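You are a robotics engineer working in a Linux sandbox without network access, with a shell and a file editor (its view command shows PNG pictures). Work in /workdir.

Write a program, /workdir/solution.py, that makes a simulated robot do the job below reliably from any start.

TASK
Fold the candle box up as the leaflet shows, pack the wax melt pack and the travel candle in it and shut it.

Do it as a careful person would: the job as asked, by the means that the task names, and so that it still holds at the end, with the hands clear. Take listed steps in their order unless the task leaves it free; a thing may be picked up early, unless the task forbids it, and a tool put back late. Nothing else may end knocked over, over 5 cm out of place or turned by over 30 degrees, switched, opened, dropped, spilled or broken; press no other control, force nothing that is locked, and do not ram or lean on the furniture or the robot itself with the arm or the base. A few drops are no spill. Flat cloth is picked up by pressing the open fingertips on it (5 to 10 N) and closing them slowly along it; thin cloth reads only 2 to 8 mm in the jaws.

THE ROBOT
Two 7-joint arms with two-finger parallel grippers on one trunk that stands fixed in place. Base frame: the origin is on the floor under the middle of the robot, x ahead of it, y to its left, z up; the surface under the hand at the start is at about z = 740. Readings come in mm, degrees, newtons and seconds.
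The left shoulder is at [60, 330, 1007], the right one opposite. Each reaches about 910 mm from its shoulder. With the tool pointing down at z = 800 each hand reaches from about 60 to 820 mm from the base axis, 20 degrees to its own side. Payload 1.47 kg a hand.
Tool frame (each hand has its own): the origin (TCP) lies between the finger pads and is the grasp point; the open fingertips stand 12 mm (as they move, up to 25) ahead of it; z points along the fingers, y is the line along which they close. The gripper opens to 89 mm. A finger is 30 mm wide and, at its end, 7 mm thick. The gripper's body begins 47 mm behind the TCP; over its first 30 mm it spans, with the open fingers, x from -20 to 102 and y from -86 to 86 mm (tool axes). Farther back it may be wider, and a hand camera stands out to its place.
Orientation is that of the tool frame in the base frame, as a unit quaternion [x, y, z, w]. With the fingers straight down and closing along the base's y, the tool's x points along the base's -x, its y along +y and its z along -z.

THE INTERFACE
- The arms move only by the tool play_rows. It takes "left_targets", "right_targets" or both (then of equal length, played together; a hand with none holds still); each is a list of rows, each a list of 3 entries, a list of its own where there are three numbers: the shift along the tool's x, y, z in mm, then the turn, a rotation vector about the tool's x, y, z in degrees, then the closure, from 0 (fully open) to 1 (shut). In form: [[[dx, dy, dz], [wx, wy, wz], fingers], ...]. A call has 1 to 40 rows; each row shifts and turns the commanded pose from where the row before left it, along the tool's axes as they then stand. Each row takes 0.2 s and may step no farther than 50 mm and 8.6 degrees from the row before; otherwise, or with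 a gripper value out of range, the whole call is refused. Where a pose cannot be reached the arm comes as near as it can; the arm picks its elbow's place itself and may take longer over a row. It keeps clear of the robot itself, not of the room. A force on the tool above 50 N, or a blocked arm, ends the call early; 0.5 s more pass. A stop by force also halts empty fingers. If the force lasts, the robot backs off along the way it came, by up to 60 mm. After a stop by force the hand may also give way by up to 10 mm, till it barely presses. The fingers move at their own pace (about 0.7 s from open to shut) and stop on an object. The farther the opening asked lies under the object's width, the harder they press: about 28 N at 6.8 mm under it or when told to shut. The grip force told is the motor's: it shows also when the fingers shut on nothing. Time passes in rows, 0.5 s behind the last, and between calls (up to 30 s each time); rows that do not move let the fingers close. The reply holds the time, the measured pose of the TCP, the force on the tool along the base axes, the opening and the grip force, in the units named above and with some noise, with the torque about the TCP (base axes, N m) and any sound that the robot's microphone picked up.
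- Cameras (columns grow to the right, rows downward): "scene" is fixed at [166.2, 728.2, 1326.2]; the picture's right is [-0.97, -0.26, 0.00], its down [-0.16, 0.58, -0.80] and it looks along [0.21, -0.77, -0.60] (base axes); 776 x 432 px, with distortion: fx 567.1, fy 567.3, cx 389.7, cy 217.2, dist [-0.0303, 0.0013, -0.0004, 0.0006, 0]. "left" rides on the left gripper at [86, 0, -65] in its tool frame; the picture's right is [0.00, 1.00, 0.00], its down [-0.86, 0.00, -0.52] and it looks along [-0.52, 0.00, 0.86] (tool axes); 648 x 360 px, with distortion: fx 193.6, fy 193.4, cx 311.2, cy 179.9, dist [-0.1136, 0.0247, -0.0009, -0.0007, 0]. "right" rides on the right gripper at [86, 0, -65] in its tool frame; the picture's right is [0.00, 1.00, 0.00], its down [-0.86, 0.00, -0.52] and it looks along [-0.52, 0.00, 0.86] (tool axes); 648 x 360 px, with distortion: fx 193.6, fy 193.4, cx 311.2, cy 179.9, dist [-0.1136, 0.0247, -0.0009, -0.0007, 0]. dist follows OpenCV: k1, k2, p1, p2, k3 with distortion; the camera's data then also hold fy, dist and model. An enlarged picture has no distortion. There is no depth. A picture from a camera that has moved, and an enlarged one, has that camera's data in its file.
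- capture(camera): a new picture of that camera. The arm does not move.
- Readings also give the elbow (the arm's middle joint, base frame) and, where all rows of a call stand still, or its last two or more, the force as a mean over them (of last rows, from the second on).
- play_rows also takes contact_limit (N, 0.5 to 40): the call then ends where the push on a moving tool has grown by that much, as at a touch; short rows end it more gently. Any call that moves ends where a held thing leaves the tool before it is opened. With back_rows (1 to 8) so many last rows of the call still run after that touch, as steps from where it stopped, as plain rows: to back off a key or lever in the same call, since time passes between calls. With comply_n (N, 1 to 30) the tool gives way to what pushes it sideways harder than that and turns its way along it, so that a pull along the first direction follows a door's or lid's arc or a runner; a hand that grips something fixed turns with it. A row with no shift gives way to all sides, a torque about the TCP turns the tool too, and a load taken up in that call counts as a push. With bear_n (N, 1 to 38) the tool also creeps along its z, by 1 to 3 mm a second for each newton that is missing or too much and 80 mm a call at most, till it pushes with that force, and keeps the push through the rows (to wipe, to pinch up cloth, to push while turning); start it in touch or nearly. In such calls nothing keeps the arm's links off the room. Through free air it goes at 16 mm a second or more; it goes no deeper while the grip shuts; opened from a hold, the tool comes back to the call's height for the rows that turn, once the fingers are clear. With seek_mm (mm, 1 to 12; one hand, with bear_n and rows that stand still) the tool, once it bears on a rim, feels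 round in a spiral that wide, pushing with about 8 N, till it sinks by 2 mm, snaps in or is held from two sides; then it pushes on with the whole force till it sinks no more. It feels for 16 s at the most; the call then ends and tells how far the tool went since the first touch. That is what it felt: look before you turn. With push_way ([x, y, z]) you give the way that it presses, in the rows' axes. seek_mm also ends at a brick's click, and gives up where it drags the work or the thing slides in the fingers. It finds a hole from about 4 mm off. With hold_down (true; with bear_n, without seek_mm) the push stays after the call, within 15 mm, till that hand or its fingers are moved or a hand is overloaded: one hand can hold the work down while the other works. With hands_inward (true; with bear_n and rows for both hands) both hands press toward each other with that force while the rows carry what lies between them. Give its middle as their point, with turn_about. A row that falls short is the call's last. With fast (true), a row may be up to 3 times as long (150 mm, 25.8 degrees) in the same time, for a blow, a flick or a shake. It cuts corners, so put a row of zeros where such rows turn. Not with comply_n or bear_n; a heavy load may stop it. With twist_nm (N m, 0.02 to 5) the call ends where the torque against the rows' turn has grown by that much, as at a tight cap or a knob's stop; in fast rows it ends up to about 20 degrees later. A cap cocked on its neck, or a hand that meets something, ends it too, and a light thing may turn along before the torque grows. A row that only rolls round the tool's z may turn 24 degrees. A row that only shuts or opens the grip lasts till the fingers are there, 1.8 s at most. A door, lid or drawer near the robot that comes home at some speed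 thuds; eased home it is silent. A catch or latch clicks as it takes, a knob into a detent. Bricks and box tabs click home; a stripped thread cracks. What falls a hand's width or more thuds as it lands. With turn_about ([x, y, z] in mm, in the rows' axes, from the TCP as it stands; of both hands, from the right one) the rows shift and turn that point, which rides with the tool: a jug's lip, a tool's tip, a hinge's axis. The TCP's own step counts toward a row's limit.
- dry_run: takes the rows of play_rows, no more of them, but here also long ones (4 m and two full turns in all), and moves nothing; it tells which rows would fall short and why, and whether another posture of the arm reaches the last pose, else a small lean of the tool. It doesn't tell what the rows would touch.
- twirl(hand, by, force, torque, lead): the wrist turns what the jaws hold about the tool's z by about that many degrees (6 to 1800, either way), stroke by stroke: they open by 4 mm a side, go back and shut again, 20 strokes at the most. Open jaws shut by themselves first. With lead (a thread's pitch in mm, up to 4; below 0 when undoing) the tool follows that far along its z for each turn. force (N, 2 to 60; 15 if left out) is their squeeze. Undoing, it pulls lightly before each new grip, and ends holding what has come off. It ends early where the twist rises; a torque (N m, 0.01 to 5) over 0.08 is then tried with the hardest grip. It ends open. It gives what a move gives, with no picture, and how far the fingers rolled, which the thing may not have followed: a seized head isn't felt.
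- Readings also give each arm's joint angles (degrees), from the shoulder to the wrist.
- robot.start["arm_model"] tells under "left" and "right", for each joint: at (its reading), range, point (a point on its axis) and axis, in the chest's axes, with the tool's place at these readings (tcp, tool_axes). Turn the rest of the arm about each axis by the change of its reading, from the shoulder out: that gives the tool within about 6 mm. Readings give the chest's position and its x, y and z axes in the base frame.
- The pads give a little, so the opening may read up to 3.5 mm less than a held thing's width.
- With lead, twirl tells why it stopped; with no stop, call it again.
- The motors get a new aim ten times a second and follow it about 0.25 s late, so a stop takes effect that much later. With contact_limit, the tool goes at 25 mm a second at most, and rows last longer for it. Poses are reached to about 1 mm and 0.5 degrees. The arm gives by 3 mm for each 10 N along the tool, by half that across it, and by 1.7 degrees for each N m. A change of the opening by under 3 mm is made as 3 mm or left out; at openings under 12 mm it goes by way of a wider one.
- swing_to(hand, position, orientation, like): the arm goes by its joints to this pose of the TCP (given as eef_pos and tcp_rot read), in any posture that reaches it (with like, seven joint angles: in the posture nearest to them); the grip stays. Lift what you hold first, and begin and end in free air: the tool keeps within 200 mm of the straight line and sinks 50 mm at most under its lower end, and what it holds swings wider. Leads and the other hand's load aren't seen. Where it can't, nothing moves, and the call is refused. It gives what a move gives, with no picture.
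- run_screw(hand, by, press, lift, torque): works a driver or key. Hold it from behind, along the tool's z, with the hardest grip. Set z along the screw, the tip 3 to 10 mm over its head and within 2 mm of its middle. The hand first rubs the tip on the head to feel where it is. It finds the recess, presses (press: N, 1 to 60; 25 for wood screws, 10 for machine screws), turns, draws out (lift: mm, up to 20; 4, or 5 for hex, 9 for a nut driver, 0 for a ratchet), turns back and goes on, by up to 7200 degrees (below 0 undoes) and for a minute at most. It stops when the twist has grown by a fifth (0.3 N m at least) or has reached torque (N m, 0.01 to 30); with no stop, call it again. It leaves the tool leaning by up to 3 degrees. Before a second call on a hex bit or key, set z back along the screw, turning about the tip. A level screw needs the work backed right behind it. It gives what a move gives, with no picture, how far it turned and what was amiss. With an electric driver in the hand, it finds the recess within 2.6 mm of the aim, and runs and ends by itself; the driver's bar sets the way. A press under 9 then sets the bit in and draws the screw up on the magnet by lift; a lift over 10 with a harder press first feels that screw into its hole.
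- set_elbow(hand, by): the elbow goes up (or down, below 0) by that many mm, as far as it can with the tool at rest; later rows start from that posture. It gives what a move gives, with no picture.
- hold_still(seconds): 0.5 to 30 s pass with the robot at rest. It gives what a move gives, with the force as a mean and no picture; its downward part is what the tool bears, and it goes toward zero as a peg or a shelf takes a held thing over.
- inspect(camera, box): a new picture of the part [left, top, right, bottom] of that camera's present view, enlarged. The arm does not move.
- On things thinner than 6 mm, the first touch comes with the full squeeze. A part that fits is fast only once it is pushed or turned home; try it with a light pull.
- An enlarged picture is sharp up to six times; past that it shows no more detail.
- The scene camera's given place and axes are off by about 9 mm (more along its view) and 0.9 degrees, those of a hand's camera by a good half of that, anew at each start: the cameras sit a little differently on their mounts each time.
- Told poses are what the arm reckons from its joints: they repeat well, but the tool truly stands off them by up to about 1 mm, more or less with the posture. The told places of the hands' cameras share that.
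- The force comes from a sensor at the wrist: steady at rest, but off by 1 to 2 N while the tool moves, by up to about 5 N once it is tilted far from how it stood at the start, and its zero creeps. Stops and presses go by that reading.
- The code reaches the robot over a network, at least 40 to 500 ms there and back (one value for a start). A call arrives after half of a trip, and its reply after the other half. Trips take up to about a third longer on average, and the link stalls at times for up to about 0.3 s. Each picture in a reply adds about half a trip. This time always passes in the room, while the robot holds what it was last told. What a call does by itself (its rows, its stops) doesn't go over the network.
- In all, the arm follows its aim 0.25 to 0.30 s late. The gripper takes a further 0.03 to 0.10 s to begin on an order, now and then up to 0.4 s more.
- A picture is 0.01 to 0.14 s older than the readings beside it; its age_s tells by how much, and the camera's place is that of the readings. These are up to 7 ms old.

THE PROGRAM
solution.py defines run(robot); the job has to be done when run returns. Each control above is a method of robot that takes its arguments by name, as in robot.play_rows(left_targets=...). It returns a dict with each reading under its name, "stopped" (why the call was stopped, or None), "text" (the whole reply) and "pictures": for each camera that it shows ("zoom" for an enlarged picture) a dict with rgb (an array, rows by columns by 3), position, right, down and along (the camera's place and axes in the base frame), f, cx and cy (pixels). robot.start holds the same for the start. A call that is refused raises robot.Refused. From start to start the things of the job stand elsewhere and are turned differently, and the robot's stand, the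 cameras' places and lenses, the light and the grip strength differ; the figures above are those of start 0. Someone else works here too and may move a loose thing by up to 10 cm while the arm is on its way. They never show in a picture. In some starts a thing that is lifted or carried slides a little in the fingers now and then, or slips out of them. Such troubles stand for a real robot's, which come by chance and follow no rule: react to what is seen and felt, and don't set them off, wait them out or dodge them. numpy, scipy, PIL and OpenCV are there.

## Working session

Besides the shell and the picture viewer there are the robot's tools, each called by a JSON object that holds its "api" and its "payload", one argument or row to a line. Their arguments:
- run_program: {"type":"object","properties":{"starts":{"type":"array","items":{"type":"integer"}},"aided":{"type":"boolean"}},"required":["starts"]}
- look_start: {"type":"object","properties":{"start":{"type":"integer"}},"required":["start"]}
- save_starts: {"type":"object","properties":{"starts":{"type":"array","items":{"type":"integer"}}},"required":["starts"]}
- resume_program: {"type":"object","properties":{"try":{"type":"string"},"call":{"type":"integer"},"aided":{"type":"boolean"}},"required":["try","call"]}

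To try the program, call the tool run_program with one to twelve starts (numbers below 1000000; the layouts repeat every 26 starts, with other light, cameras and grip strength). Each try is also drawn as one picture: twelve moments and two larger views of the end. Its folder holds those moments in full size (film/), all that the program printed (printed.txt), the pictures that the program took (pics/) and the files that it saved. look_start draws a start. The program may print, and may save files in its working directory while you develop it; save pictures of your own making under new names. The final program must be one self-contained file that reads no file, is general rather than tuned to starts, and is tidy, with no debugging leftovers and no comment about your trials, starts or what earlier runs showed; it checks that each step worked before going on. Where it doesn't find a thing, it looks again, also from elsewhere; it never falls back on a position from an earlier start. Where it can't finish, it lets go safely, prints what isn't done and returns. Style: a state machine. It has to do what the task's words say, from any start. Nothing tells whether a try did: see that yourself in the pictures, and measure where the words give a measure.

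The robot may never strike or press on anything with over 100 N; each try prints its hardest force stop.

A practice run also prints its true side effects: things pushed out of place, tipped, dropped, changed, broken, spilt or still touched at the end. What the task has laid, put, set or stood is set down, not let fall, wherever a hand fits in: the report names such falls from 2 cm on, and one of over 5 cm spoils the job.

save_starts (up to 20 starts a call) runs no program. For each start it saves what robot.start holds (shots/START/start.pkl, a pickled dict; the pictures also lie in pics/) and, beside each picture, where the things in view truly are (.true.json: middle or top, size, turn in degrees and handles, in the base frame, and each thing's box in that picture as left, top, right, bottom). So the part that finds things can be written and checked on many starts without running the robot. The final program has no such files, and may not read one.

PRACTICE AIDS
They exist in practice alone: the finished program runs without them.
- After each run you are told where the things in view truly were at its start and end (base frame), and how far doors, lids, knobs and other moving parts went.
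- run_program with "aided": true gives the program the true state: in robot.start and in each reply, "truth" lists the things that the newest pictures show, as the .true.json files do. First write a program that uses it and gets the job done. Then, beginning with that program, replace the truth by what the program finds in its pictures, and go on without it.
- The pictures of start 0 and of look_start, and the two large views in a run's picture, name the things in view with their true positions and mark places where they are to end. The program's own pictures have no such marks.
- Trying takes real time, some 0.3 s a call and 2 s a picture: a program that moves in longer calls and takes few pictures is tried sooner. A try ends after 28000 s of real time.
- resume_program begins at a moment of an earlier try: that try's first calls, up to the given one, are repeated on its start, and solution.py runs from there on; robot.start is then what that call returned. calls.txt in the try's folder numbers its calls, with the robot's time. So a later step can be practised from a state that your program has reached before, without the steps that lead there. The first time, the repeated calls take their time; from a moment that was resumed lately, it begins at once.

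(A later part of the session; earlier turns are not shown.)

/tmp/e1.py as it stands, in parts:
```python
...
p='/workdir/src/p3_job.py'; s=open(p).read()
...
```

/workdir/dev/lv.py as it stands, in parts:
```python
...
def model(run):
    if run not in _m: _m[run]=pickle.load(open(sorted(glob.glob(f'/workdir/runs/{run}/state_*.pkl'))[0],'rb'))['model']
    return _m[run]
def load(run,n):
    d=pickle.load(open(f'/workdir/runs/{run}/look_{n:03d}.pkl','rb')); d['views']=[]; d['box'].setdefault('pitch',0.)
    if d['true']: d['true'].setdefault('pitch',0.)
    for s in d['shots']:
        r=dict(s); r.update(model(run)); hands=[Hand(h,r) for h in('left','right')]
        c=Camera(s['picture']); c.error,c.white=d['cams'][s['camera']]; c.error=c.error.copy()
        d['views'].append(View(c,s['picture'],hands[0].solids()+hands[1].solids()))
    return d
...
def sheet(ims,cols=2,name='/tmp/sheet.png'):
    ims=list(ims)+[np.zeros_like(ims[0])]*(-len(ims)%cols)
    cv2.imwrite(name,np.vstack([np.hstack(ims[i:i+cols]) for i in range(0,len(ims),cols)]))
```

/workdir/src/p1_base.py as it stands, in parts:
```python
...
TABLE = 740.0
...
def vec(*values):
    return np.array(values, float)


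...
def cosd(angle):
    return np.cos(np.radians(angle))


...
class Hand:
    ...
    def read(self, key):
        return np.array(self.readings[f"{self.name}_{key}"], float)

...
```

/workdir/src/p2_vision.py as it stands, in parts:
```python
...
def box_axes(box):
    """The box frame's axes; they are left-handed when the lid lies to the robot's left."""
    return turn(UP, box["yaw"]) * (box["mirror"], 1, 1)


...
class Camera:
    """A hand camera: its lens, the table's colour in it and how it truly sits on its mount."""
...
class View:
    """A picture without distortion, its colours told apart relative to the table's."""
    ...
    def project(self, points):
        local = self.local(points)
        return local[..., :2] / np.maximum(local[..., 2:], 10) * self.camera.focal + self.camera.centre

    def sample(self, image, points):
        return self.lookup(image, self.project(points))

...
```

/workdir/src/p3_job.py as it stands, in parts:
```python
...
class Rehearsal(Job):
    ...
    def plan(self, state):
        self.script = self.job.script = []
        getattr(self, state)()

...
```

```bash
cd /workdir; cat src/dev_tail.py; cat dev/exp_side.py; cat dev/brief.sh; cat dev/ed.py
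```

```text
# ============================================================================ DEV HARNESS
import pickle, time, os, traceback
np.set_printoptions(precision=1, suppress=True, linewidth=250)
SHORT = {'left side':'LS','right side':'RS','left front ear':'LFE','right front ear':'RFE','left back ear':'LBE','right back ear':'RBE','front wall':'FW','wall top':'WT','inner wall':'IW','back wall':'BW','lid':'LID','left lid wing':'LW','right lid wing':'RW','lid flap':'FL'}
def hinge_of(name, m):
    near, far = ('right', 'left') if m > 0 else ('left', 'right')
    n = name.replace(near, 'near').replace(far, 'far').replace(' side', '').replace('lid wing', 'wing').replace('lid flap', 'flap')
    return {'front wall': 'front', 'wall top': 'top', 'inner wall': 'inner', 'back wall': 'back'}.get(n, n)
class Dev(Job):
    TRUTH = False; STOP = None
    def __init__(s, robot):
        s.lines = []; s.n = 0; s.truth = {}; s.shown = {}; s.state = '-'; s.t0 = time.time(); s.shots = []; s.nlook = 0
        for t in robot.start.get('truth') or []: s.truth[t['name']] = t
        Job.__init__(s, robot)
    def log(s, *a):
        s.lines.append(re.sub(r'\. ', ' ', re.sub(r'\[ +', '[', re.sub(r' +', ' ', ' '.join(str(x) for x in a)))).replace('.]', ']'))
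        open('log.txt', 'w').write('\n'.join(s.lines) + '\n')
    def call(s, control, **k):
        s.n += 1
        q0 = s.readings.get(str(k.get('hand')) + '_joint angles')
        try: r = Job.call(s, control, **k)
        except Failed as e: s.log('#%d' % s.n, control, 'REFUSED', e); s.n -= 1; raise
        s.cur = {t['name']: t for t in r.get('truth') or []}; s.truth.update(s.cur)
        if control == 'capture':
            s.shots.append({a: b for a, b in s.readings.items() if a not in ('pictures', 'arm_model')} | {'picture': r['pictures'][k['camera']], 'camera': k['camera']})
            return r
        out = []
        for name, v in s.cur.items():
            if 'now' in v and name[11:] in SHORT:
                key = SHORT[name[11:]]
                if abs(v['now'] - s.shown.get(key, 0)) >= 1.5: out.append('%s=%.0f' % (key, v['now'])); s.shown[key] = v['now']
        fs = bs = ''
        for name in ('yellow t-shirt', 'towel', 'box leaflet', 'wax melt pack', 'travel candle'):
            if name in s.cur:
                c = vec(*s.cur[name]['centre'])
                if np.abs(c - s.shown.setdefault('_' + name, c)).max() > 3: out.append('%s%s' % (name[-6:], c.round().astype(int))); s.shown['_' + name] = c
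        tee = s.cur.get('yellow t-shirt')
        if tee and 'own_corners' in tee:
            c = np.array(tee['own_corners'], float); c0 = s.shown.setdefault('_c0', c); d = np.linalg.norm(c - c0, axis=1)
            if np.abs(d - s.shown.setdefault('_cd', d)).max() > 5: out.append('tee%s' % d.round().astype(int)); s.shown['_cd'] = d
        if 'mirror' in s.box:
            b = s.cur.get('candle box')
            if b:
                v = np.r_[s.to_box(vec(*b['centre'])) - (0, 0, 1.3), (b['yaw'] - s.box['yaw'] + 180) % 360 - 180, b['tilt']]
                if np.abs(v).max() > 1.6: bs = 'box%s' % v.round().astype(int)
            for h in (s.front, s.rear):
                if np.linalg.norm(h.force) > 1.5: fs += ' %s%s@%s' % ('F' if h is s.front else 'K', s.push(h), s.tip(h).round().astype(int))
                if 1 < h.width < 12 or (h.width > 12 and h.read('gripper_force') > 3): fs += ' w%.1f' % h.width
        for h in s.hands:
            mg = np.minimum(h.joints - h.chain.low, h.chain.high - h.joints)
            if (mg.min() < 8 or abs(h.joints[5]) < 15) and (h.name + '_targets' in k): fs += ' %sq%s' % (h.name[0], h.joints.round().astype(int))
        extra = [l[:130] for l in r['text'].split('\n') if any(w in l for w in ('leant', 'sound', 'heard', 'click', 'short', 'stopped', 'itself'))]
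        h = s.right
        if control != 'hold_still' and ('right_targets' in k or k.get('hand') == 'right'):
            _, _, P, A = h.chain.forward(h.joints); m = -P[3, 1] + 85 * abs(A[3, 1]) + 55 - h.chain.side_room
            if m > 15 or any('leant' in e for e in extra): extra.append('WALL+%.0f %s' % (m, h.joints.round()))
        if control == 'swing_to' and (r['stopped'] or np.abs(vec(*k['like']) - r[k['hand'] + '_joint angles']).max() > 12): extra.append('%s -> %s at %s' % (q0, vec(*k['like']), r[k['hand'] + '_joint angles']))
        who = ''.join('F' if h is s.front else 'K' for h in s.hands if h.name + '_targets' in k or k.get('hand') == h.name)
        what = {'play_rows': 'bear' if 'bear_n' in k else '', 'hold_still': 'wait', 'swing_to': 'swing'}[control]
        line = [f for f in traceback.extract_stack() if f.name in STATES or f.name in ('fold_side', 'fold_ears', 'pack', 'lift_far_edge', 'let_go')]
        s.log('#%d t%.0f' % (s.n, r['t']), 'L%d' % line[-1].lineno if line else '', who + what, fs, ' '.join(out), bs, '; '.join(extra))
        return r
    def true_box(s):
        t = s.truth; c = t.get('candle box')
        if not c: return None
        b = dict(s.box); m = b.get('mirror', 1)
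        for name, v in t.items():
            if 'now' in v and name[11:] in SHORT: b[hinge_of(name[11:], m)] = v['now']
        yaw, o = c['yaw'], vec(*c['centre'][:2]); P, Q = [(0, 0)], [o]
        L = {'left side': (-69, 0), 'right side': (69, 0), 'front wall': (0, -64), 'back wall': (0, 64)}
        if abs(b['back']) < 4 and abs(b['lid']) < 4: L.update({'lid': (0, 103), 'lid flap': (0, 221)})
        for k, p in L.items():
            if 'candle box ' + k in s.fresh: P.append(p); Q.append(s.fresh['candle box ' + k]['pivot'][:2])
        b['rise'] = 0.
        if s.state == 'crease_near_side' and c['tilt'] > 0:
            b['rise'] = float(np.degrees(np.arcsin((c['centre'][2] - 741.3) / 69))); b['near'] = 0.
        P, Q = np.array(P, float), np.array(Q, float); P[:, 0] = m * 69 + (P[:, 0] - m * 69) * cosd(b['rise'])
        if len(P) >= 4:
            H = (P - P.mean(0)).T @ (Q - Q.mean(0)); yaw = np.degrees(np.arctan2(H[0, 1] - H[1, 0], H[0, 0] + H[1, 1]))
        o = Q.mean(0) - turn(UP, yaw)[:2, :2] @ P.mean(0)
        b.update(x=o[0], y=o[1], yaw=yaw); return b
    def look(s, *hands):
        s.shots = []; before = dict(s.box); views = Job.look(s, *hands); s.fresh = {}
        for shot in s.shots: s.fresh.update({t['name']: t for t in shot.get('truth') or []})
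        s.nlook += 1
        pickle.dump(dict(shots=s.shots, state=s.state, box=before, loose=getattr(s, 'loose', None), forms=list(getattr(s, 'forms', ())), true=s.true_box(), truth=s.truth, call=s.n,
                         cams={h.name: (c.error.copy(), c.white) for h, c in s.cameras.items()}), open('look_%03d.pkl' % s.nlook, 'wb'))
        return views
    def compare(s, tag, keys=()):
        t = s.true_box()
        if t is None: return s.log(tag, vec(s.box['x'], s.box['y'], s.box['yaw']), {k: round(s.box[k]) for k in keys})
        d = box_axes(s.box).T @ (s.box['x'] - t['x'], s.box['y'] - t['y'], 0)
        s.log(tag, vec(d[0], d[1], (s.box['yaw'] - t['yaw'] + 180) % 360 - 180), ' '.join('%s %.0f/%.0f' % (k, s.box[k], t[k]) for k in keys))
    def locate(s, *forms, **loose):
        s.loose = loose; s.forms = forms
        if not s.TRUTH:
            try: views = Job.locate(s, *forms, **loose)
            except Failed: s.log('  loc%d %.2f' % (s.nlook, np.divide(*s.last.agreement.sum(0)))); raise
            finally: s.loose = None
            s.compare('  loc%d %.2f' % (s.nlook, np.divide(*s.last.agreement.sum(0))), [*loose, *(k for k in ('near wing', 'flap', 'inner') if forms and k in forms[0])]); return views
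        prior = dict(s.box); s.step_back, keep = (lambda: (_ for _ in ()).throw(Failed('unsure'))), s.step_back
        got = []; s.look = lambda *h: got.append(Dev.look(s, *h)) or got[-1]
        try: Job.locate(s, *forms, **loose); s.compare('  shadow%d' % s.nlook, loose)
        except Failed: s.log('  shadow%d unsure' % s.nlook)
        del s.look, s.step_back; s.loose = None
        t = s.true_box(); s.box = prior; s.box.update({k: t[k] for k in ('x', 'y', 'yaw', *loose, *(forms[0] if forms else ()))})
        return got[-1]
    def calibrate(s, views):
        ok = Job.calibrate(s, views); s.compare('calib %s' % ok); s.log(*(c.error for c in s.cameras.values()))
        tp = pickle.load(open('/workdir/dev/trueposes.pkl', 'rb')); s.layout = min(range(26), key=lambda n: np.linalg.norm(np.subtract(tp[n][0][:2], (s.box['x'], s.box['y']))) + abs((tp[n][1] - s.box['yaw'] + 180) % 360 - 180)); s.log('layout', s.layout); return ok
    def seek(s, item, *hands):
        Job.seek(s, item, *hands); p = s.places[item.name]; t = s.truth.get(item.name)
        if t: s.log('  seek', item.name, vec(p['x'] - t['centre'][0], p['y'] - t['centre'][1], (p['yaw'] - t['yaw'] + 90) % 180 - 90))
    def save(s):
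        pickle.dump(dict(box=s.box, items=s.places, packed=s.packed, edge=s.edge, snag=s.snag, cloths=s.cloths, region=s.region, room=s.right.chain.side_room, model={k: s.robot.start.get(k) for k in ('arm_model',)},
                         cams={h.name: (c.error, c.white) for h, c in s.cameras.items()}, joints={h.name: h.joints for h in s.hands}, aims={h.name: tuple(h.aim) for h in s.hands}, state=s.state, n=s.n, truth=s.truth, shown=s.shown), open('state_%03d.pkl' % s.n, 'wb'))
    def restore(s, d):
        s.box, s.edge, s.cloths, s.region, s.right.chain.side_room, s.n = d['box'], d['edge'], d.get('cloths') or (d['middle'] - 262, d['middle'] + 262), d['region'], d['room'], d['n']
        s.box.setdefault('pitch', 0.); s.snag = d.get('snag')
        s.places, s.packed = d['items'], d.get('packed', {'pack_candle': [WAX.name], 'tuck_wings': [WAX.name, CANDLE.name]}.get(d['state'], []))
        s.front, s.rear = s.hands[::s.box['mirror']]; s.truth = d['truth'] | s.truth; s.shown = d['shown']; s.saved = d['cams']
        for h in s.hands: h.aim = Way(*d['aims'][h.name])
    def view(s, hand, picture):
        if hand not in s.cameras and hasattr(s, 'saved'):
            c = s.cameras[hand] = Camera(picture); c.error, c.white = s.saved[hand.name]
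        return Job.view(s, hand, picture)
STATES = [k for k, f in vars(Job).items() if callable(f) and f.__code__.co_argcount == 1 and k not in ('run', 'packing_step', 'free_place', 'in_the_way')]
def wrap(name):
    def f(s):
        if s.STOP == name: s.log('STOP'); s.state = name; s.save(); return 'done'
        s.state = name; s.log('==', name, '#%d t%.0f real%.0f' % (s.n, s.readings['t'], time.time() - s.t0), '' if s.snag is None else s.snag); s.save()
        fault = CONFIG.get('inject', {}).get(getattr(s, 'layout', None))
        if fault == 'flap_out' and name == 'tuck_flap' and not hasattr(s, 'faulted'):
            s.faulted = True; at = lambda z: s.way((0, -33, z), tool(180), 0); s.script = []
            s.move(s.front, at(130), at(95)); s.move(s.front, at(52), step=4); s.wait(5); s.rise(130, s.front); return 'check_lid'
        try: return getattr(Job, name)(s)
        except Failed as e: s.log('FAILED', e); raise
    return f
for _k in STATES: setattr(Dev, _k, wrap(_k))
def run(robot):
    Dev.TRUTH, Dev.STOP, Dev.TRIES = CONFIG.get('truth', False), CONFIG.get('stop'), CONFIG.get('tries', 3)
    state = 'survey'
    if 'resume' in CONFIG:
        d = pickle.load(open(CONFIG['resume'], 'rb')); robot.start.update(d['model']); state = CONFIG.get('state', d['state'])
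    s = Dev(robot); s.log('wall clock', time.strftime('%H:%M:%S', time.gmtime()))
    if 'resume' in CONFIG: s.restore(d)
    try: s.run(state)
    except Exception: s.log(traceback.format_exc()); raise
    finally: s.log('end real%.0f' % (time.time() - s.t0), time.strftime('%H:%M:%S', time.gmtime()), 'edge', s.edge, s.cloths, {k: round(v) for k, v in s.shown.items() if k[0] != '_'})

def corners(s, tag=''):
    t, b = s.truth.get('yellow t-shirt'), s.true_box()
    if t and b:
        keep = s.box; s.box = b
        s.log('    corners', tag, *[s.to_box(vec(*c)).round().astype(int) for c in t['own_corners'][1:3]], 'K', s.tip(s.left).round().astype(int), 'F', s.tip(s.right).round().astype(int), 'yaw', round(b['yaw'])); s.box = keep
def snap(s, name):
    for h in s.hands:
        r = s.call('capture', camera=h.name); cv2.imwrite(f'x_{name}_{h.name}.png', np.array(r['pictures'][h.name]['rgb']).astype(np.uint8)[..., ::-1])
def sideways(s):
    left, right = s.hands; x, y, _ = s.to_box(s.snag); s.script = []; sg = np.sign(x); s.fresh = {}; t0 = time.time()
    def over_cloth(height, width): return s.way((x, y, height), tool(90, 12, 90), width)
    def over_lid(height): return s.way((-52 * sg, 195, height), tool(-90, 30, -90 - 35 * sg), 0, (PAD_HALF_WIDTH, 0, tip_depth(0)))
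    s.approach({left: over_cloth(120, 60), right: s.way((-52 * sg, 100, 130), tool(-90, 30, -90), 0)})
    s.log('snag', x, y); corners(s)
    s.move(left, over_cloth(45, 60)); s.move(left, over_cloth(5, 60), contact_limit=6, step=4)
    height = s.tip(left)[2]
    s.move(left, *(over_cloth(height - sink, width) for sink, width in enumerate(np.linspace(48, 0, 4))))
    s.move(left, over_cloth(height + 6, 0), step=2); corners(s)
    s.move(left, left.shifted(s.along(sg * 20, 10, 0)), step=6); corners(s, 'first')
    s.move(right, over_lid(60), over_lid(20), over_lid(10)); s.bear(right, 28, -UP, stay=True); corners(s, 'held')
    d = s.along(*unit(vec(sg, .2, 0))); across = s.along(0, 1, 0); gone = 20; wiggles = 0
    while gone < 150 and time.time() - t0 < 1500:
        f = -left.force @ d
        if f > 24 or left.width < .8: break
        step = 14 if f < 3 else 8 if f < 9 else 5; gone += step
        if f > 12 and wiggles < 3:
            wiggles += 1
            s.move(left, left.shifted(25 * across - 4 * d), step=8); corners(s, 'w+')
            s.move(left, left.shifted(-40 * across + 4 * d), step=10); corners(s, 'w-')
            s.move(left, left.shifted(15 * across + step * d), step=8)
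        else: s.move(left, left.shifted(step * d), step=6)
        corners(s, gone)
    snap(s, 'end')
    return 'done'
_crease = Dev.crease_near_side
Dev.crease_near_side = lambda s: sideways(s) if s.layout in (2, 4, 25) else _crease(s)
# brief.sh RUN : states, failures, ends
for d in /workdir/runs/$1_*; do echo "$(basename $d): $(grep -E '^==|FAILED|^end|Error|wall clock' $d/log.txt | sed -E 's/^== //; s/ t[0-9]+ real[0-9]+//; s/^end (real[0-9]+).*/\1/; s/fold_//; s/crease_/c_/; s/_side//' | tr '\n' ' ' | cut -c1-${2:-900})"; done
def sub(s,a,b,n=1):
    assert s.count(a)>=1,a
    assert n!=1 or s.count(a)==1,('many',a)
    return s.replace(a,b)
def cut(s,a,b,new):
    i=s.index(a); j=s.index(b,i); return s[:i]+new+s[j:]
```

```bash
cd /workdir; ls runs/067_* -d; cat dev/exp_peel.py; for d in runs/067_*; do if grep -q "layout \(2\|4\|25\)$" $d/log.txt; then echo $d; grep -v "^calib\|^\[" $d/log.txt | tail -n +18 | cut -c1-150 | head -40; fi; done | head -120
```

```text
runs/067_start103
runs/067_start106
runs/067_start108
runs/067_start129
runs/067_start132
runs/067_start134
runs/067_start155
runs/067_start54
runs/067_start56
runs/067_start77
runs/067_start80
runs/067_start82

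import json
def start_number(s):
    p = s.robot.start['pictures']; key = np.concatenate([np.array(p[c]['rgb']).mean((0, 1)) for c in ('left', 'right', 'scene')])
    m = json.load(open('/workdir/dev/startkeys.json')); return int(min(m, key=lambda n: np.abs(m[n] - key).sum()))
def corners(s, tag=''):
    t = s.truth.get('yellow t-shirt')
    if t and 'own_corners' in t: s.log('    corners', tag, *[s.to_box(vec(*c)).round().astype(int) for c in t['own_corners']], 'mid', vec(*t['centre']).round().astype(int))
def snap(s, name):
    for h in s.hands:
        r = s.call('capture', camera=h.name); cv2.imwrite(f'x_{name}_{h.name}.png', np.array(r['pictures'][h.name]['rgb']).astype(np.uint8)[..., ::-1])
def peel(s):
    n = start_number(s); v = (n // 26 - 2) % 4; s.log('START', n, 'variant', v)
    left, right = s.hands; x, y, _ = s.to_box(s.snag); s.script = []
    def over_cloth(height, width): return s.way((x, y, height), tool(90, 12, 90), width)
    def over_lid(height): return s.way((np.clip(x, -45, 45), y - 55, height), tool(-90, 25, -90), 0, (PAD_HALF_WIDTH, 0, tip_depth(0)))
    s.approach({left: over_cloth(120, 60), right: over_lid(110)})
    s.log('snag', x, y); corners(s)
    s.move(left, over_cloth(45, 60)); s.move(left, over_cloth(5, 60), contact_limit=6, step=4)
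    height = s.tip(left)[2]
    s.move(left, *(over_cloth(height, width) for width in (50, 40, 30, 20, 10, 0, 0))); corners(s)
    s.move(right, over_lid(30)); s.move(right, over_lid(0), contact_limit=3, step=3)
    d = s.along(*[(0, 0, 1), (0, .6, .8), (0, 0, 1), (np.sign(x) * .6, 0, .8)][v]); side = s.along(1, 0, 0); most = 0; gone = 0
    while gone < 100:
        f = -left.force @ d; most = max(most, f)
        if f > 36 or left.width < .8: break
        step = 10 if f < 3 else 5; gone += step
        ways = [left.shifted(step * d)]
        if v == 2 and f > 8: ways += [left.shifted(step * d + k * side) for k in (14, -14, 0)]
        s.move(left, *ways, step=4); corners(s, gone)
    snap(s, 'up'); s.log('MOST', most)
    return 'done'
Dev.crease_near_side = peel
Rehearsal.plan = lambda s, state: None
runs/067_start103
#15 t37 F K[-0.2 -0.3 -3.2]@[-64 210 15] w9.5 box[2 0 1 -1 0] 
#16 t40 F K[0.4 0.3 -2.1]@[-63 210 16] w9.5 box[2 0 1 -1 0] stopped in row 10 (right hand): the force on the tool changed by as much as was asked; the
#17 t42 K F[-0.2 -1.6 -3.7]@[-47 167 12] K[-0.2 1.8 1.5]@[-63 215 23] w9.2 LID=3 box[0 3 0 -1 0] 
 corners 10 [-49 318 2] [-55 224 6] [-71 189 1] [-92 369 1] mid [386 335 765]
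#18 t43 K F[-1.3 -0.8 -5.4]@[-47 167 12] K[0.9 1.8 2.3]@[-63 221 31] w8.7 LID=5 -shirt[386 337 766] box[-1 4 1 -1 0] 
 corners 20 [-49 318 2] [-54 225 9] [-70 191 2] [-92 369 1] mid [386 337 766]
#19 t44 K F[-1.4 -2.3 -7.9]@[-46 169 15] K[0.4 4 3.7]@[-63 227 38] w8.4 LID=8 box[-2 6 1 0 0] 
 corners 30 [-49 319 2] [-54 226 15] [-70 193 6] [-92 369 1] mid [385 339 768]
#20 t46 K F[-1.6 -3.1 -9.4]@[-46 169 16] K[0.2 4.8 4.7]@[-62 230 41] w8.4 LID=9 box[-4 7 1 1 0] 
 corners 35 [-49 319 2] [-54 227 18] [-70 194 8] [-92 369 1] mid [385 340 769]
#21 t47 K F[-1 -3.6 -10.1]@[-47 169 17] K[-0.6 5.3 5.1]@[-62 233 45] w8.4 -shirt[384 342 769] box[-6 9 1 1 0] 
 corners 40 [-49 319 2] [-54 229 20] [-70 196 10] [-92 369 1] mid [384 342 769]
#22 t48 K F[-0.6 -3.6 -10.1]@[-48 169 17] K[-1.1 4.4 4.9]@[-62 236 48] w8.4 LID=11 box[-6 11 1 1 0] 
 corners 45 [-48 319 2] [-54 230 22] [-70 197 10] [-92 369 1] mid [383 343 770]
#23 t50 K F[-0.4 -3.5 -11.1]@[-48 170 18] K[-0.7 5.5 5.9]@[-62 239 53] w8.4 LID=13 box[-7 12 1 1 0] 
 corners 50 [-48 319 2] [-55 231 26] [-70 198 13] [-92 369 1] mid [383 344 771]
#24 t51 K F[-0.7 -0.8 -10.3]@[-48 167 17] K[-0.6 2.9 4.4]@[-63 243 58] w8.4 LID=15 -shirt[382 347 773] box[-9 20 1 1 0] 
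 corners 55 [-44 317 2] [-57 239 30] [-72 207 16] [-92 369 1] mid [382 347 773]
#25 t52 K F[-1.1 -1.8 -11.6]@[-48 168 18] K[-0.1 4.4 5.3]@[-62 245 62] w8.4 LID=17 box[-9 21 1 2 0] 
 corners 60 [-41 314 2] [-57 239 34] [-72 208 18] [-92 369 1] mid [382 347 774]
#26 t54 K F[-0.9 -0.7 -9.2]@[-48 167 16] K[-0.4 2.1 3.5]@[-63 249 66] w8.4 LID=20 box[-11 30 0 2 0] 
 corners 65 [-36 311 2] [-57 246 39] [-73 216 21] [-92 369 1] mid [381 350 776]
#27 t55 K F[-0.8 -0.3 -6.1]@[-47 166 13] K[-0.1 0.4 1.9]@[-63 252 71] w8.4 LID=22 -shirt[380 352 777] box[-14 38 0 3 0] 
 corners 70 [-31 306 2] [-57 254 44] [-73 224 25] [-92 370 1] mid [380 352 777]
#28 t56 K F[-0.5 -0.7 -4.9]@[-47 166 12] K[-0 1.3 3 ]@[-64 258 79] w8.4 BW=3 box[-15 46 0 3 0] 
 corners 80 [-25 299 2] [-58 259 51] [-73 230 31] [-92 370 1] mid [378 354 780]
#29 t58 K F[-0.6 -0.5 -4.9]@[-47 166 12] K[-0.2 1 2.3]@[-64 261 83] w8.4 BW=5 -shirt[378 355 782] box[-16 51 0 3 0] 
 corners 85 [-20 287 5] [-57 262 57] [-72 234 35] [-92 370 1] mid [378 355 782]
#30 t59 K F[-0.6 -1.5 -5.5]@[-47 167 13] K[-0.3 2.2 2.8]@[-63 267 91] w8.4 BW=7 LID=24 box[-17 57 0 4 0] 
 corners 95 [-15 280 14] [-56 264 64] [-73 238 41] [-91 371 1] mid [376 357 785]
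#31 t60 K F[-0.4 -1.9 -4.4]@[-46 167 12] K[-0.1 1.1 2.1]@[-63 270 95] w8.4 BW=9 -shirt[374 359 786] box[-19 65 0 4 0] 
 corners 100 [-14 279 22] [-57 272 69] [-73 246 45] [-91 371 1] mid [374 359 786]
MOST 7.996919122806422
end real2261 17:03:41 edge 248.0 (np.float64(-304.0), np.float64(236.0)) {'LID': 24, 'BW': 9}
runs/067_start106
#15 t36 F K[0 0.6 -1.6]@[-37 213 13] w8.5 
#16 t39 F w8.5 stopped in row 10 (right hand): the force on the tool changed by as much as was asked; the commanded pose now lies on the row's li
#17 t40 K w8.5 
 corners 10 [-5 324 2] [-24 235 1] [-35 199 1] [-41 380 1] mid [389 334 766]
#18 t41 K w8.5 -shirt[389 335 768] 
 corners 20 [-5 324 2] [-25 232 1] [-35 199 1] [-41 380 1] mid [389 335 768]
#19 t42 K F[-0.2 0.7 -3.3]@[-38 169 11] K[-0.2 -0.4 2 ]@[-37 213 43] w8.5 LID=3 FL=3 
 corners 30 [-4 322 2] [-27 232 6] [-36 198 1] [-41 380 1] mid [389 334 770]
#20 t44 K F[-0.4 1.4 -5.8]@[-38 169 13] K[-0.2 -0.4 3.4]@[-36 214 52] w8.5 LID=5 FL=6 -shirt[389 334 773] 
 corners 40 [-3 320 2] [-29 232 12] [-38 200 3] [-41 380 1] mid [389 334 773]
#21 t45 K F[-0.7 1.7 -8.1]@[-39 169 14] K[-0.1 -0.1 4.1]@[-36 214 58] w8.5 LID=7 FL=8 
 corners 45 [-3 318 2] [-30 232 16] [-38 200 6] [-41 380 1] mid [389 334 774]
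#22 t46 K F[-0.9 2 -9.2]@[-40 169 15] K[0.2 -0.3 4.9]@[-36 213 62] w8.5 
 corners 50 [-2 317 2] [-31 232 19] [-39 200 8] [-41 380 1] mid [389 333 775]
#23 t47 K F[-0.7 2.4 -10.9]@[-40 169 17] K[0 -0.4 5.8]@[-37 213 67] w8.5 LID=10 FL=10 -shirt[389 333 777] box[1 1 1 -2 0] 
 corners 55 [-2 316 2] [-32 233 23] [-40 200 10] [-41 380 1] mid [389 333 777]
#24 t48 K F[-1.3 2.9 -12.7]@[-40 169 18] K[0.3 0.2 7.1]@[-36 213 71] w8.5 box[2 2 1 -2 0] 
 corners 60 [-2 314 2] [-33 232 27] [-40 200 12] [-41 380 1] mid [389 333 779]
#25 t49 K F[-1.4 2.9 -13.7]@[-41 170 19] K[0.6 -0.2 7.1]@[-37 213 75] w8.5 LID=12 FL=12 box[2 3 1 -2 0] 
 corners 65 [-1 312 2] [-33 234 30] [-40 200 14] [-41 380 1] mid [389 332 779]
#26 t50 K F[-2 3.5 -15.5]@[-41 170 20] K[0.9 0.1 8.6]@[-37 213 80] w8.5 LID=14 -shirt[389 332 781] box[2 3 1 -2 0] 
 corners 70 [0 310 2] [-34 234 34] [-40 202 17] [-41 380 1] mid [389 332 781]
#27 t55 K F[-0.6 -0.2 -15 ]@[-40 172 21] K[1.8 -0.9 7.5]@[-37 213 86] w8.5 FL=18 box[-1 5 1 -1 0] 
 corners 75 [3 303 2] [-44 249 45] [-40 209 18] [-41 380 1] mid [390 331 783]
#28 t56 K F[-1.9 0.8 -15 ]@[-40 172 20] K[2 0.7 8.5]@[-37 213 90] w8.1 FL=20 box[-1 4 1 0 0] 
 corners 80 [4 301 2] [-39 240 54] [-39 208 17] [-41 380 1] mid [390 330 784]
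#29 t60 K F[-1.2 -0.8 -15.8]@[-40 173 22] K[2.2 0.6 8.6]@[-37 213 95] w8.1 LID=15 FL=22 -shirt[390 329 785] box[-4 5 1 0 0] 
 corners 85 [6 297 1] [-39 242 58] [-40 213 19] [-41 380 1] mid [390 329 785]
#30 t64 K F[-1.9 -1 -17.5]@[-40 174 23] K[2.2 0.2 9.4]@[-37 213 100] w8.1 LID=17 box[-5 6 1 1 0] 
 corners 90 [7 294 1] [-40 243 64] [-39 213 22] [-41 380 1] mid [390 328 787]
#31 t68 K F[-1.5 -1.8 -15.4]@[-39 174 21] K[1.7 1.8 9.2]@[-37 213 104] w8.1 LID=15 FL=9 box[-18 5 0 7 0] 
 corners 95 [10 289 1] [-36 239 69] [-33 216 19] [-41 380 1] mid [388 327 788]
#32 t72 K F[-2.1 -1.4 -17.5]@[-40 174 23] K[1.6 1.5 10.5]@[-37 213 109] w8.1 LID=17 -shirt[388 327 791] box[-19 5 0 7 0] 
 corners 100 [13 283 1] [-36 239 74] [-34 216 23] [-41 380 1] mid [388 327 791]
MOST 9.4
end real2538 17:08:19 edge 248.0 (np.float64(-316.0), np.float64(240.0)) {'LID': 17, 'FL': 9}
runs/067_start108
#15 t34 F K[-0.2 -0.2 -1.5]@[37 230 11] w6.0 box[0 -4 1 -3 0] stopped in row 10 (right hand): the force on the tool changed by as much as was asked; t
#16 t36 K F[-0.6 0 -3 ]@[38 188 12] K[0.3 -0 2 ]@[38 230 20] w6.0 LID=2 FL=4 box[0 -3 1 -3 0] 
 corners 10 [123 326 2] [75 239 2] [48 216 1] [106 392 1] mid [442 433 766]
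#17 t37 K F[-1.3 0.9 -6.2]@[37 188 15] K[0.7 -0.1 4.1]@[37 230 30] w6.0 LID=5 FL=9 box[0 -2 1 -3 0] 
 corners 20 [123 326 2] [74 240 2] [49 217 3] [106 392 1] mid [442 434 768]
#18 t38 K F[-1.5 1.4 -7.9]@[37 189 17] K[0.9 -0.2 4.9]@[38 230 34] w6.0 FL=12 box[0 -2 1 -3 0] 
 corners 25 [123 326 2] [75 240 2] [49 217 5] [106 392 1] mid [442 433 769]
#19 t39 K F[-0.9 2.1 -7.7]@[37 188 16] K[0.5 -2.4 4.7]@[37 231 40] w6.0 FL=18 box[0 -2 1 -3 0] 
 corners 30 [123 326 2] [74 240 2] [49 216 4] [106 392 1] mid [442 433 770]
#20 t40 K F[0.6 -0.1 -5.2]@[36 188 15] K[-0.7 0.1 3.7]@[37 229 44] w5.7 FL=9 box[0 -2 0 -3 0] 
 corners 35 [123 326 2] [71 240 2] [49 216 1] [106 392 1] mid [442 433 771]
#21 t41 K F[0.7 -0.1 -6.7]@[36 189 16] K[-0.8 0.6 4.7]@[37 230 50] w5.7 -shirt[442 432 772] box[0 -2 1 -3 0] 
 corners 40 [123 326 2] [67 241 2] [48 216 3] [106 392 1] mid [442 432 772]
#22 t42 K F[0.6 0.2 -8.1]@[36 189 18] K[-0.5 0.7 5.7]@[37 230 54] w5.7 LID=7 FL=11 box[0 -2 0 -4 0] 
 corners 45 [123 326 2] [63 242 2] [47 217 6] [106 392 1] mid [442 432 773]
#23 t43 K F[0.1 0.2 -9.8]@[35 190 20] K[0 1 6.7]@[38 230 59] w5.7 LID=9 box[0 -1 1 -4 0] 
 corners 50 [123 326 2] [61 242 5] [47 218 9] [106 392 1] mid [442 432 774]
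#24 t44 K F[0.1 0.2 -11.2]@[35 190 21] K[-0.1 1 8 ]@[37 230 63] w5.7 FL=13 -shirt[442 432 776] box[0 0 1 -4 0] 
 corners 55 [123 326 2] [60 242 9] [46 219 11] [106 392 1] mid [442 432 776]
#25 t45 K F[-0.2 0.4 -12.6]@[35 191 23] K[-0 1.4 9.1]@[37 230 68] w5.7 LID=12 box[0 1 1 -4 0] 
 corners 60 [123 326 2] [59 242 14] [46 219 14] [106 392 1] mid [442 432 777]
#26 t49 K F[0.5 -1.1 -14.6]@[34 192 26] K[0.6 1 9.4]@[37 229 75] w5.7 LID=14 FL=17 candle[627 176 754] box[-1 3 1 -4 0] 
 corners 65 [123 326 2] [59 239 23] [49 224 21] [106 392 1] mid [443 431 779]
#27 t53 K F[0.2 -0.6 -16.5]@[34 193 28] K[0.9 1.5 10.7]@[37 230 80] w5.7 LID=15 FL=19 -shirt[443 431 781] box[-2 5 1 -4 0] 
 corners 70 [123 326 2] [58 237 30] [49 227 28] [106 392 1] mid [443 431 781]
#28 t57 K F[0.4 -1.1 -17.3]@[34 193 29] K[0.8 1.1 10.6]@[37 230 85] w5.7 FL=22 box[-3 6 1 -3 0] 
 corners 75 [123 326 2] [57 237 35] [50 230 30] [106 392 1] mid [443 431 783]
#29 t62 K F[0.2 -0.9 -19 ]@[34 193 30] K[0.9 1.1 12.2]@[37 229 89] w6.0 LID=18 FL=24 box[-6 8 1 -3 0] 
 corners 80 [124 326 2] [58 238 38] [50 230 34] [106 392 1] mid [443 430 784]
#30 t66 K F[-0.1 -0.7 -20.2]@[33 194 32] K[1.1 1.2 12.9]@[37 229 94] w6.0 LID=20 -shirt[443 430 786] candle[632 177 754] box[-7 10 1 -2 0] 
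 corners 85 [124 325 2] [57 238 42] [50 231 38] [106 392 1] mid [443 430 786]
#31 t70 K F[0.2 -0.9 -22.1]@[33 194 34] K[1 1.5 14 ]@[37 229 99] w6.0 LID=21 FL=25 box[-10 12 1 -2 0] 
 corners 90 [124 325 2] [56 237 46] [50 232 41] [106 392 1] mid [443 429 788]
#32 t74 K F[-0.2 -0.5 -23.8]@[32 195 35] K[1 1.3 14.8]@[37 229 103] w6.0 LID=23 box[-12 14 1 -1 0] 
 corners 95 [124 325 2] [55 238 50] [50 232 45] [106 392 1] mid [444 429 789]
#33 t78 K F[-0.2 -0.3 -24.7]@[32 195 37] K[1.2 1.4 15.7]@[37 230 108] w5.7 LID=25 -shirt[444 428 791] candle[637 178 754] box[-13 19 1 0 0] 
 corners 100 [124 325 2] [54 238 54] [49 234 51] [106 392 1] mid [444 428 791]
MOST 14.8
end real3006 17:15:29 edge 300.0 (np.float64(-216.0), np.float64(340.0)) {'LID': 25, 'FL': 25}
runs/067_start129
#15 t34 F w10.3 box[27 6 1 -7 0] stopped in row 10 (right hand): the force on the tool changed by as much as was asked; the commanded pose now lies on
#16 t36 K F[0.3 -0.9 -2.2]@[-45 167 11] K[-0.4 0.7 2.5]@[-64 209 23] w9.7 LID=2 box[26 5 1 -7 0] 
 corners 10 [-46 314 2] [-54 218 3] [-66 182 1] [-91 367 1] mid [386 332 765]
#17 t37 K F[-0.6 -0.1 -5.9]@[-45 167 13] K[-0.1 0.9 4.7]@[-64 209 32] w9.7 LID=5 -shirt[386 332 767] box[26 6 1 -8 0] 
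 corners 20 [-44 310 2] [-55 218 8] [-65 182 2] [-91 367 1] mid [386 332 767]
#18 t38 K F[-0.7 0.1 -7.8]@[-46 167 15] K[-0.5 1.3 5.7]@[-65 209 36] w9.7 box[27 6 1 -8 0] 
 corners 25 [-42 308 2] [-55 218 11] [-66 183 4] [-91 367 1] mid [386 333 768]
```

```bash
cd /workdir; cat dev/top.py | head -40; ls shots/2 shots/2/pics; python - <<'E'
import json
for n in (2,4,25):
    import glob
    f=glob.glob(f'/workdir/shots/{n}/pics/*scene*.true.json')[0]
    d=json.load(open(f))
    L=d if isinstance(d,list) else d.get('things',d)
    for t in L:
        if 't-shirt' in t['name']: print(n,t)
E
```

```text
"top.py RUN_startS looks... : plan views round the shirt/box of given looks"
import sys,pickle,cv2,numpy as np
exec(open('/workdir/src/p1_base.py').read()+open('/workdir/src/p2_vision.py').read())
tiles=[]
for a in sys.argv[1:]:
    run,k=a.split(':'); d=pickle.load(open(f'/workdir/runs/{run}/look_{int(k):03d}.pkl','rb'))
    for s in d['shots']:
        im=np.array(s['picture']['rgb']).astype(np.uint8).copy(); im=np.clip(im*(200/np.percentile(im,90)),0,255).astype(np.uint8)
        cv2.putText(im,f"{a} {d['state']} {s['camera']}",(5,14),0,.45,(255,0,0),1); tiles.append(im)
while len(tiles)%2: tiles.append(0*tiles[0])
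cv2.imwrite('/tmp/sheet.png',np.vstack([np.hstack(tiles[i:i+2]) for i in range(0,len(tiles),2)])[...,::-1])
shots/2:
pics
start.pkl

shots/2/pics:
000_left.json
000_left.png
000_left.true.json
000_right.json
000_right.png
000_right.true.json
000_scene.json
000_scene.png
000_scene.true.json
2 {'name': 'yellow t-shirt', 'centre': [390.0, 336.0, 768.0], 'corners': [[299.0, 414.0, 753.0], [374.0, 226.0, 751.0], [506.0, 288.0, 747.0], [395.0, 436.0, 777.0]], 'top_z': 813.0, 'own_corners': [[327.0, 354.0, 742.0], [356.0, 267.0, 741.0], [386.0, 240.0, 741.0], [346.0, 418.0, 741.0]], 'lies_open': 0.21, 'neck': [490.0, 315.0, 742.0], 'box': [207, 304, 304, 421]}
4 {'name': 'yellow t-shirt', 'centre': [440.0, 436.0, 768.0], 'corners': [[349.0, 514.0, 753.0], [428.0, 325.0, 753.0], [556.0, 388.0, 747.0], [444.0, 536.0, 778.0]], 'top_z': 813.0, 'own_corners': [[377.0, 454.0, 742.0], [406.0, 367.0, 742.0], [435.0, 340.0, 741.0], [396.0, 518.0, 741.0]], 'lies_open': 0.2, 'neck': [540.0, 415.0, 742.0], 'box': [128, 158, 251, 268]}
25 {'name': 'yellow t-shirt', 'centre': [390.0, 336.0, 768.0], 'corners': [[299.0, 414.0, 753.0], [377.0, 226.0, 752.0], [506.0, 288.0, 747.0], [395.0, 436.0, 778.0]], 'top_z': 813.0, 'own_corners': [[327.0, 354.0, 742.0], [356.0, 266.0, 742.0], [385.0, 240.0, 741.0], [346.0, 418.0, 741.0]], 'lies_open': 0.2, 'neck': [490.0, 315.0, 742.0], 'box': [162, 157, 282, 259]}
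```

```bash
cd /workdir; ls -d runs/069_*; grep -n "def find_snag" -A32 src/p2_vision.py; cat > dev/plan.py <<'E'
"plan.py RUN_startS:LOOK:cam ... : box-frame plan views of the lid end"
import sys,pickle,cv2,numpy as np
exec(open('/workdir/src/p1_base.py').read()+open('/workdir/src/p2_vision.py').read())
tiles=[]
for a in sys.argv[1:]:
    run,k,cam=a.split(':'); d=pickle.load(open(f'/workdir/runs/{run}/look_{int(k):03d}.pkl','rb'))
    s=[s for s in d['shots'] if s['camera']==cam][0]; p=s['picture']; b=d['true']; b['mirror']=-1 if cosd(b['yaw'])>0 else 1
    c=Camera(p)
    last=pickle.load(open(sorted(__import__('glob').glob(f'/workdir/runs/{run}/state_*.pkl'))[-1],'rb'))
    c.error,c.white=last['cams'][cam]
    v=View(c,p,[])
    X_,Y_=np.meshgrid(np.arange(-130,130,.5),np.arange(330,110,-.5))
    P=vec(b['x'],b['y'],TABLE)+np.stack([X_,Y_,0*X_+3],-1)@box_axes(b).T
    uv=v.project(P.reshape(-1,3)); uv=uv[0] if isinstance(uv,tuple) else uv
    uv=uv[:,:2].reshape(*X_.shape,2).astype(np.float32)
    im=cv2.remap(np.array(p['rgb']).astype(np.uint8),uv[...,0],uv[...,1],cv2.INTER_CUBIC)
    im=np.clip(im*(215/np.percentile(im,95)),0,255).astype(np.uint8)
    px=lambda x,y:(int((x+130)*2),int((330-y)*2))
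    for q in (((-64.4,110),(-64.4,221)),((64.4,110),(64.4,221)),((-64.4,221),(64.4,221))): cv2.line(im,px(*q[0]),px(*q[1]),(0,0,255),1)
    for t in d['truth']['yellow t-shirt']['own_corners']:
        x,y,_=box_axes(b).T@(vec(*t)-vec(b['x'],b['y'],TABLE)); cv2.circle(im,px(x,y),4,(255,0,0),1)
    cv2.putText(im,a,(5,14),0,.45,(255,0,0),1); tiles.append(im)
while len(tiles)%3: tiles.append(0*tiles[0])
cv2.imwrite('/tmp/sheet.png',np.vstack([np.hstack(tiles[i:i+3]) for i in range(0,len(tiles),3)])[...,::-1])
E
grep -n "class View" -A30 src/p2_vision.py | head -50; grep -l "^layout 4" runs/069_*/log.txt
```

```text
runs/069_start52
runs/069_start53
runs/069_start54
runs/069_start56
runs/069_start59
runs/069_start60
runs/069_start62
runs/069_start63
runs/069_start64
runs/069_start65
runs/069_start72
runs/069_start77
391:def find_snag(views, box):
392-    """Where to pinch a cloth that lies on the blank's end; None if the blank is free."""
393-    card = np.zeros(PLAN.shape[:2], np.uint8)
394-    for solid in box_solids(box):
395-        cells = np.round((solid - PLAN[0, 0])[:, 1::-1] / CELL).astype(np.int32)
396-        cv2.fillConvexPoly(card, cv2.convexHull(cells), 1)
397-    cloth = np.uint8(cloth_plan(views))
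398-    solid = CELL * cv2.distanceTransform(cloth, cv2.DIST_L2, 5) >= 12
399-    distance = CELL * (cv2.distanceTransform(1 - card, cv2.DIST_L2, 5) - cv2.distanceTransform(card, cv2.DIST_L2, 5))
400-    if not solid.any() or distance[solid].min() > 18:
401-        return None
402-    return PLAN[solid & (distance < distance[solid].min() + 5)].mean(axis=0)
134:class View:
135-    """A picture without distortion, its colours told apart relative to the table's."""
136-
137-    def __init__(self, camera, picture, solids):
138-        self.camera = camera
139-        self.position = np.array(picture["position"], float)
140-        self.axes = np.array([picture[key] for key in ("right", "down", "along")], float)
141-        raw = np.asarray(picture["rgb"], np.float32)
142-        rgb = cv2.remap(cv2.GaussianBlur(raw, (0, 0), 0.7), *camera.maps, cv2.INTER_LINEAR)
143-        inside = cv2.remap(np.ones(raw.shape[:2], np.float32), *camera.maps, cv2.INTER_LINEAR) > 0.99
144-        in_front = [solid for solid in solids if self.local(solid)[:, 2].min() > 10]
145-        self.seen = inside & (self.draw(in_front) == 0)
146-        if camera.white is None:
147-            table = self.sample(rgb * self.seen[..., None], PLAN[55:115, 75:225]).reshape(-1, 3)
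148-            pale = table.min(axis=1)
149-            camera.white = np.median(table[pale >= np.percentile(pale[pale > 0], 60)], axis=0) + 2
150-        self.rgb = (rgb + 2) / camera.white
151-        red, self.light, blue = np.log(self.rgb).transpose(2, 0, 1)
152-        ruddy, warm = red - self.light, self.light - blue
153-        brown = ruddy > 0.07 - 0.028 * self.light
154-        self.card = self.seen & brown & (warm < 0.55) & (ruddy < 0.32) & (self.light > -1.9)
155-        self.bare = self.seen & ~brown & (self.light > -1.3)
156-        self.cloth = (warm > 0.5) | (ruddy < -0.13)
157-        green = cv2.GaussianBlur(warm / 2 - ruddy, (0, 0), 1.0)
158-        off_cloth = cv2.blur(np.float32(self.cloth), (11, 11)) < 0.25
159-        self.colours = {"mint": (green > 0.035) & off_cloth & (self.light > -1.3),
160-                        "copper": (ruddy > np.maximum(0.11, 0.85 * warm + 0.02)) & (warm > 0.04) & (self.light > -1.8)}
161-
162-    def local(self, points):
163-        local = (points - self.position) @ self.axes.T
164-        error = self.camera.error
runs/069_start56/log.txt
```

```bash
cd /workdir; sed -n 162,200p src/p2_vision.py; python - <<'E'
import re
s=open('/workdir/dev/plan.py').read()
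i=s.index("    uv=v.project"); j=s.index("    im=np.clip")
s=s[:i]+"    im=v.sample(v.rgb.astype(np.float32),P)\n"+s[j:]
open('/workdir/dev/plan.py','w').write(s)
E
python dev/plan.py 069_start54:2:left 069_start77:2:left 069_start56:2:left 069_start54:1:left 069_start77:1:left 069_start56:1:left
```

```text
    def local(self, points):
        local = (points - self.position) @ self.axes.T
        error = self.camera.error
        return local @ cv2.Rodrigues(np.radians(error[3:]))[0].T + error[:3]

    def project(self, points):
        local = self.local(points)
        return local[..., :2] / np.maximum(local[..., 2:], 10) * self.camera.focal + self.camera.centre

    def sample(self, image, points):
        return self.lookup(image, self.project(points))

    @staticmethod
    def lookup(image, pixels):
        return cv2.remap(image.astype(np.float32, copy=False), pixels.astype(np.float32), None,
                         cv2.INTER_LINEAR)

    def draw(self, solids):
        """The mask that convex solids cover."""
        mask = np.zeros(CANVAS[::-1], np.uint8)
        for solid in solids:
            corners = np.round(np.clip(self.project(solid), -4000, 4000) * 8).astype(np.int32)
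            cv2.fillConvexPoly(mask, cv2.convexHull(corners), 1, shift=3)
        return mask

    def outline(self, solids):
        """Points on the solids' common silhouette: two corners, the share between, the normal.

        The normal is the unit of later measures: a pixel long, or a millimetre where that is more.
        """
        rows, first = [], 0
        for solid in solids:
            pixels, depths = self.project(solid), self.local(solid)[:, 2]
            if depths.min() > 15:
                hull = cv2.convexHull(pixels.astype(np.float32), returnPoints=False).ravel()
                for a, b in zip(hull, np.roll(hull, -1)):
                    edge = pixels[b] - pixels[a]
                    length = np.linalg.norm(edge)
                    count = int(min(length, np.linalg.norm(solid[b] - solid[a])) / 3)Traceback (most recent call last):
  File "/workdir/dev/plan.py", line 10, in <module>
    c.error,c.white=last['cams'][cam]
                    ~~~~~~~~~~~~^^^^^
KeyError: 'left'
```

View /tmp/sheet.png

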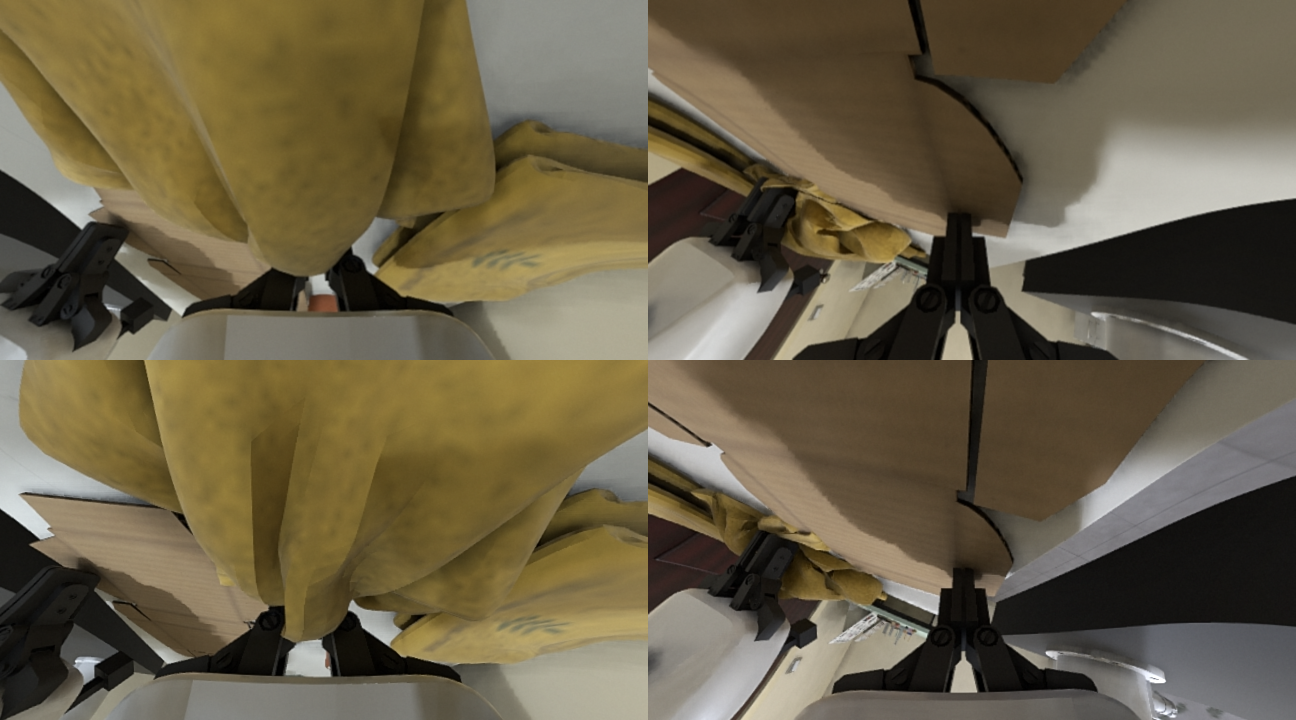

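```bash
cd /workdir; python - <<'E'
s=open('/workdir/dev/plan.py').read()
i=s.index("    last=pickle"); j=s.index("    v=View")
s=s[:i]+"    last=pickle.load(open(sorted(__import__('glob').glob(f'/workdir/runs/{run}/look_*.pkl'))[-1],'rb'))\n    c.error,c.white=last['cams'][cam]\n"+s[j:]
open('/workdir/dev/plan.py','w').write(s)
E
grep -H "^layout" runs/068_*/log.txt
```

```text
runs/068_start28/log.txt:layout 2
runs/068_start29/log.txt:layout 3
runs/068_start30/log.txt:layout 4
runs/068_start31/log.txt:layout 5
runs/068_start41/log.txt:layout 15
runs/068_start51/log.txt:layout 25
```

```bash
cd /workdir; python dev/plan.py 068_start28:2:left 068_start51:2:left 068_start30:2:left 068_start28:1:left 068_start51:1:left 068_start30:1:left
```

```text
(no output)
```

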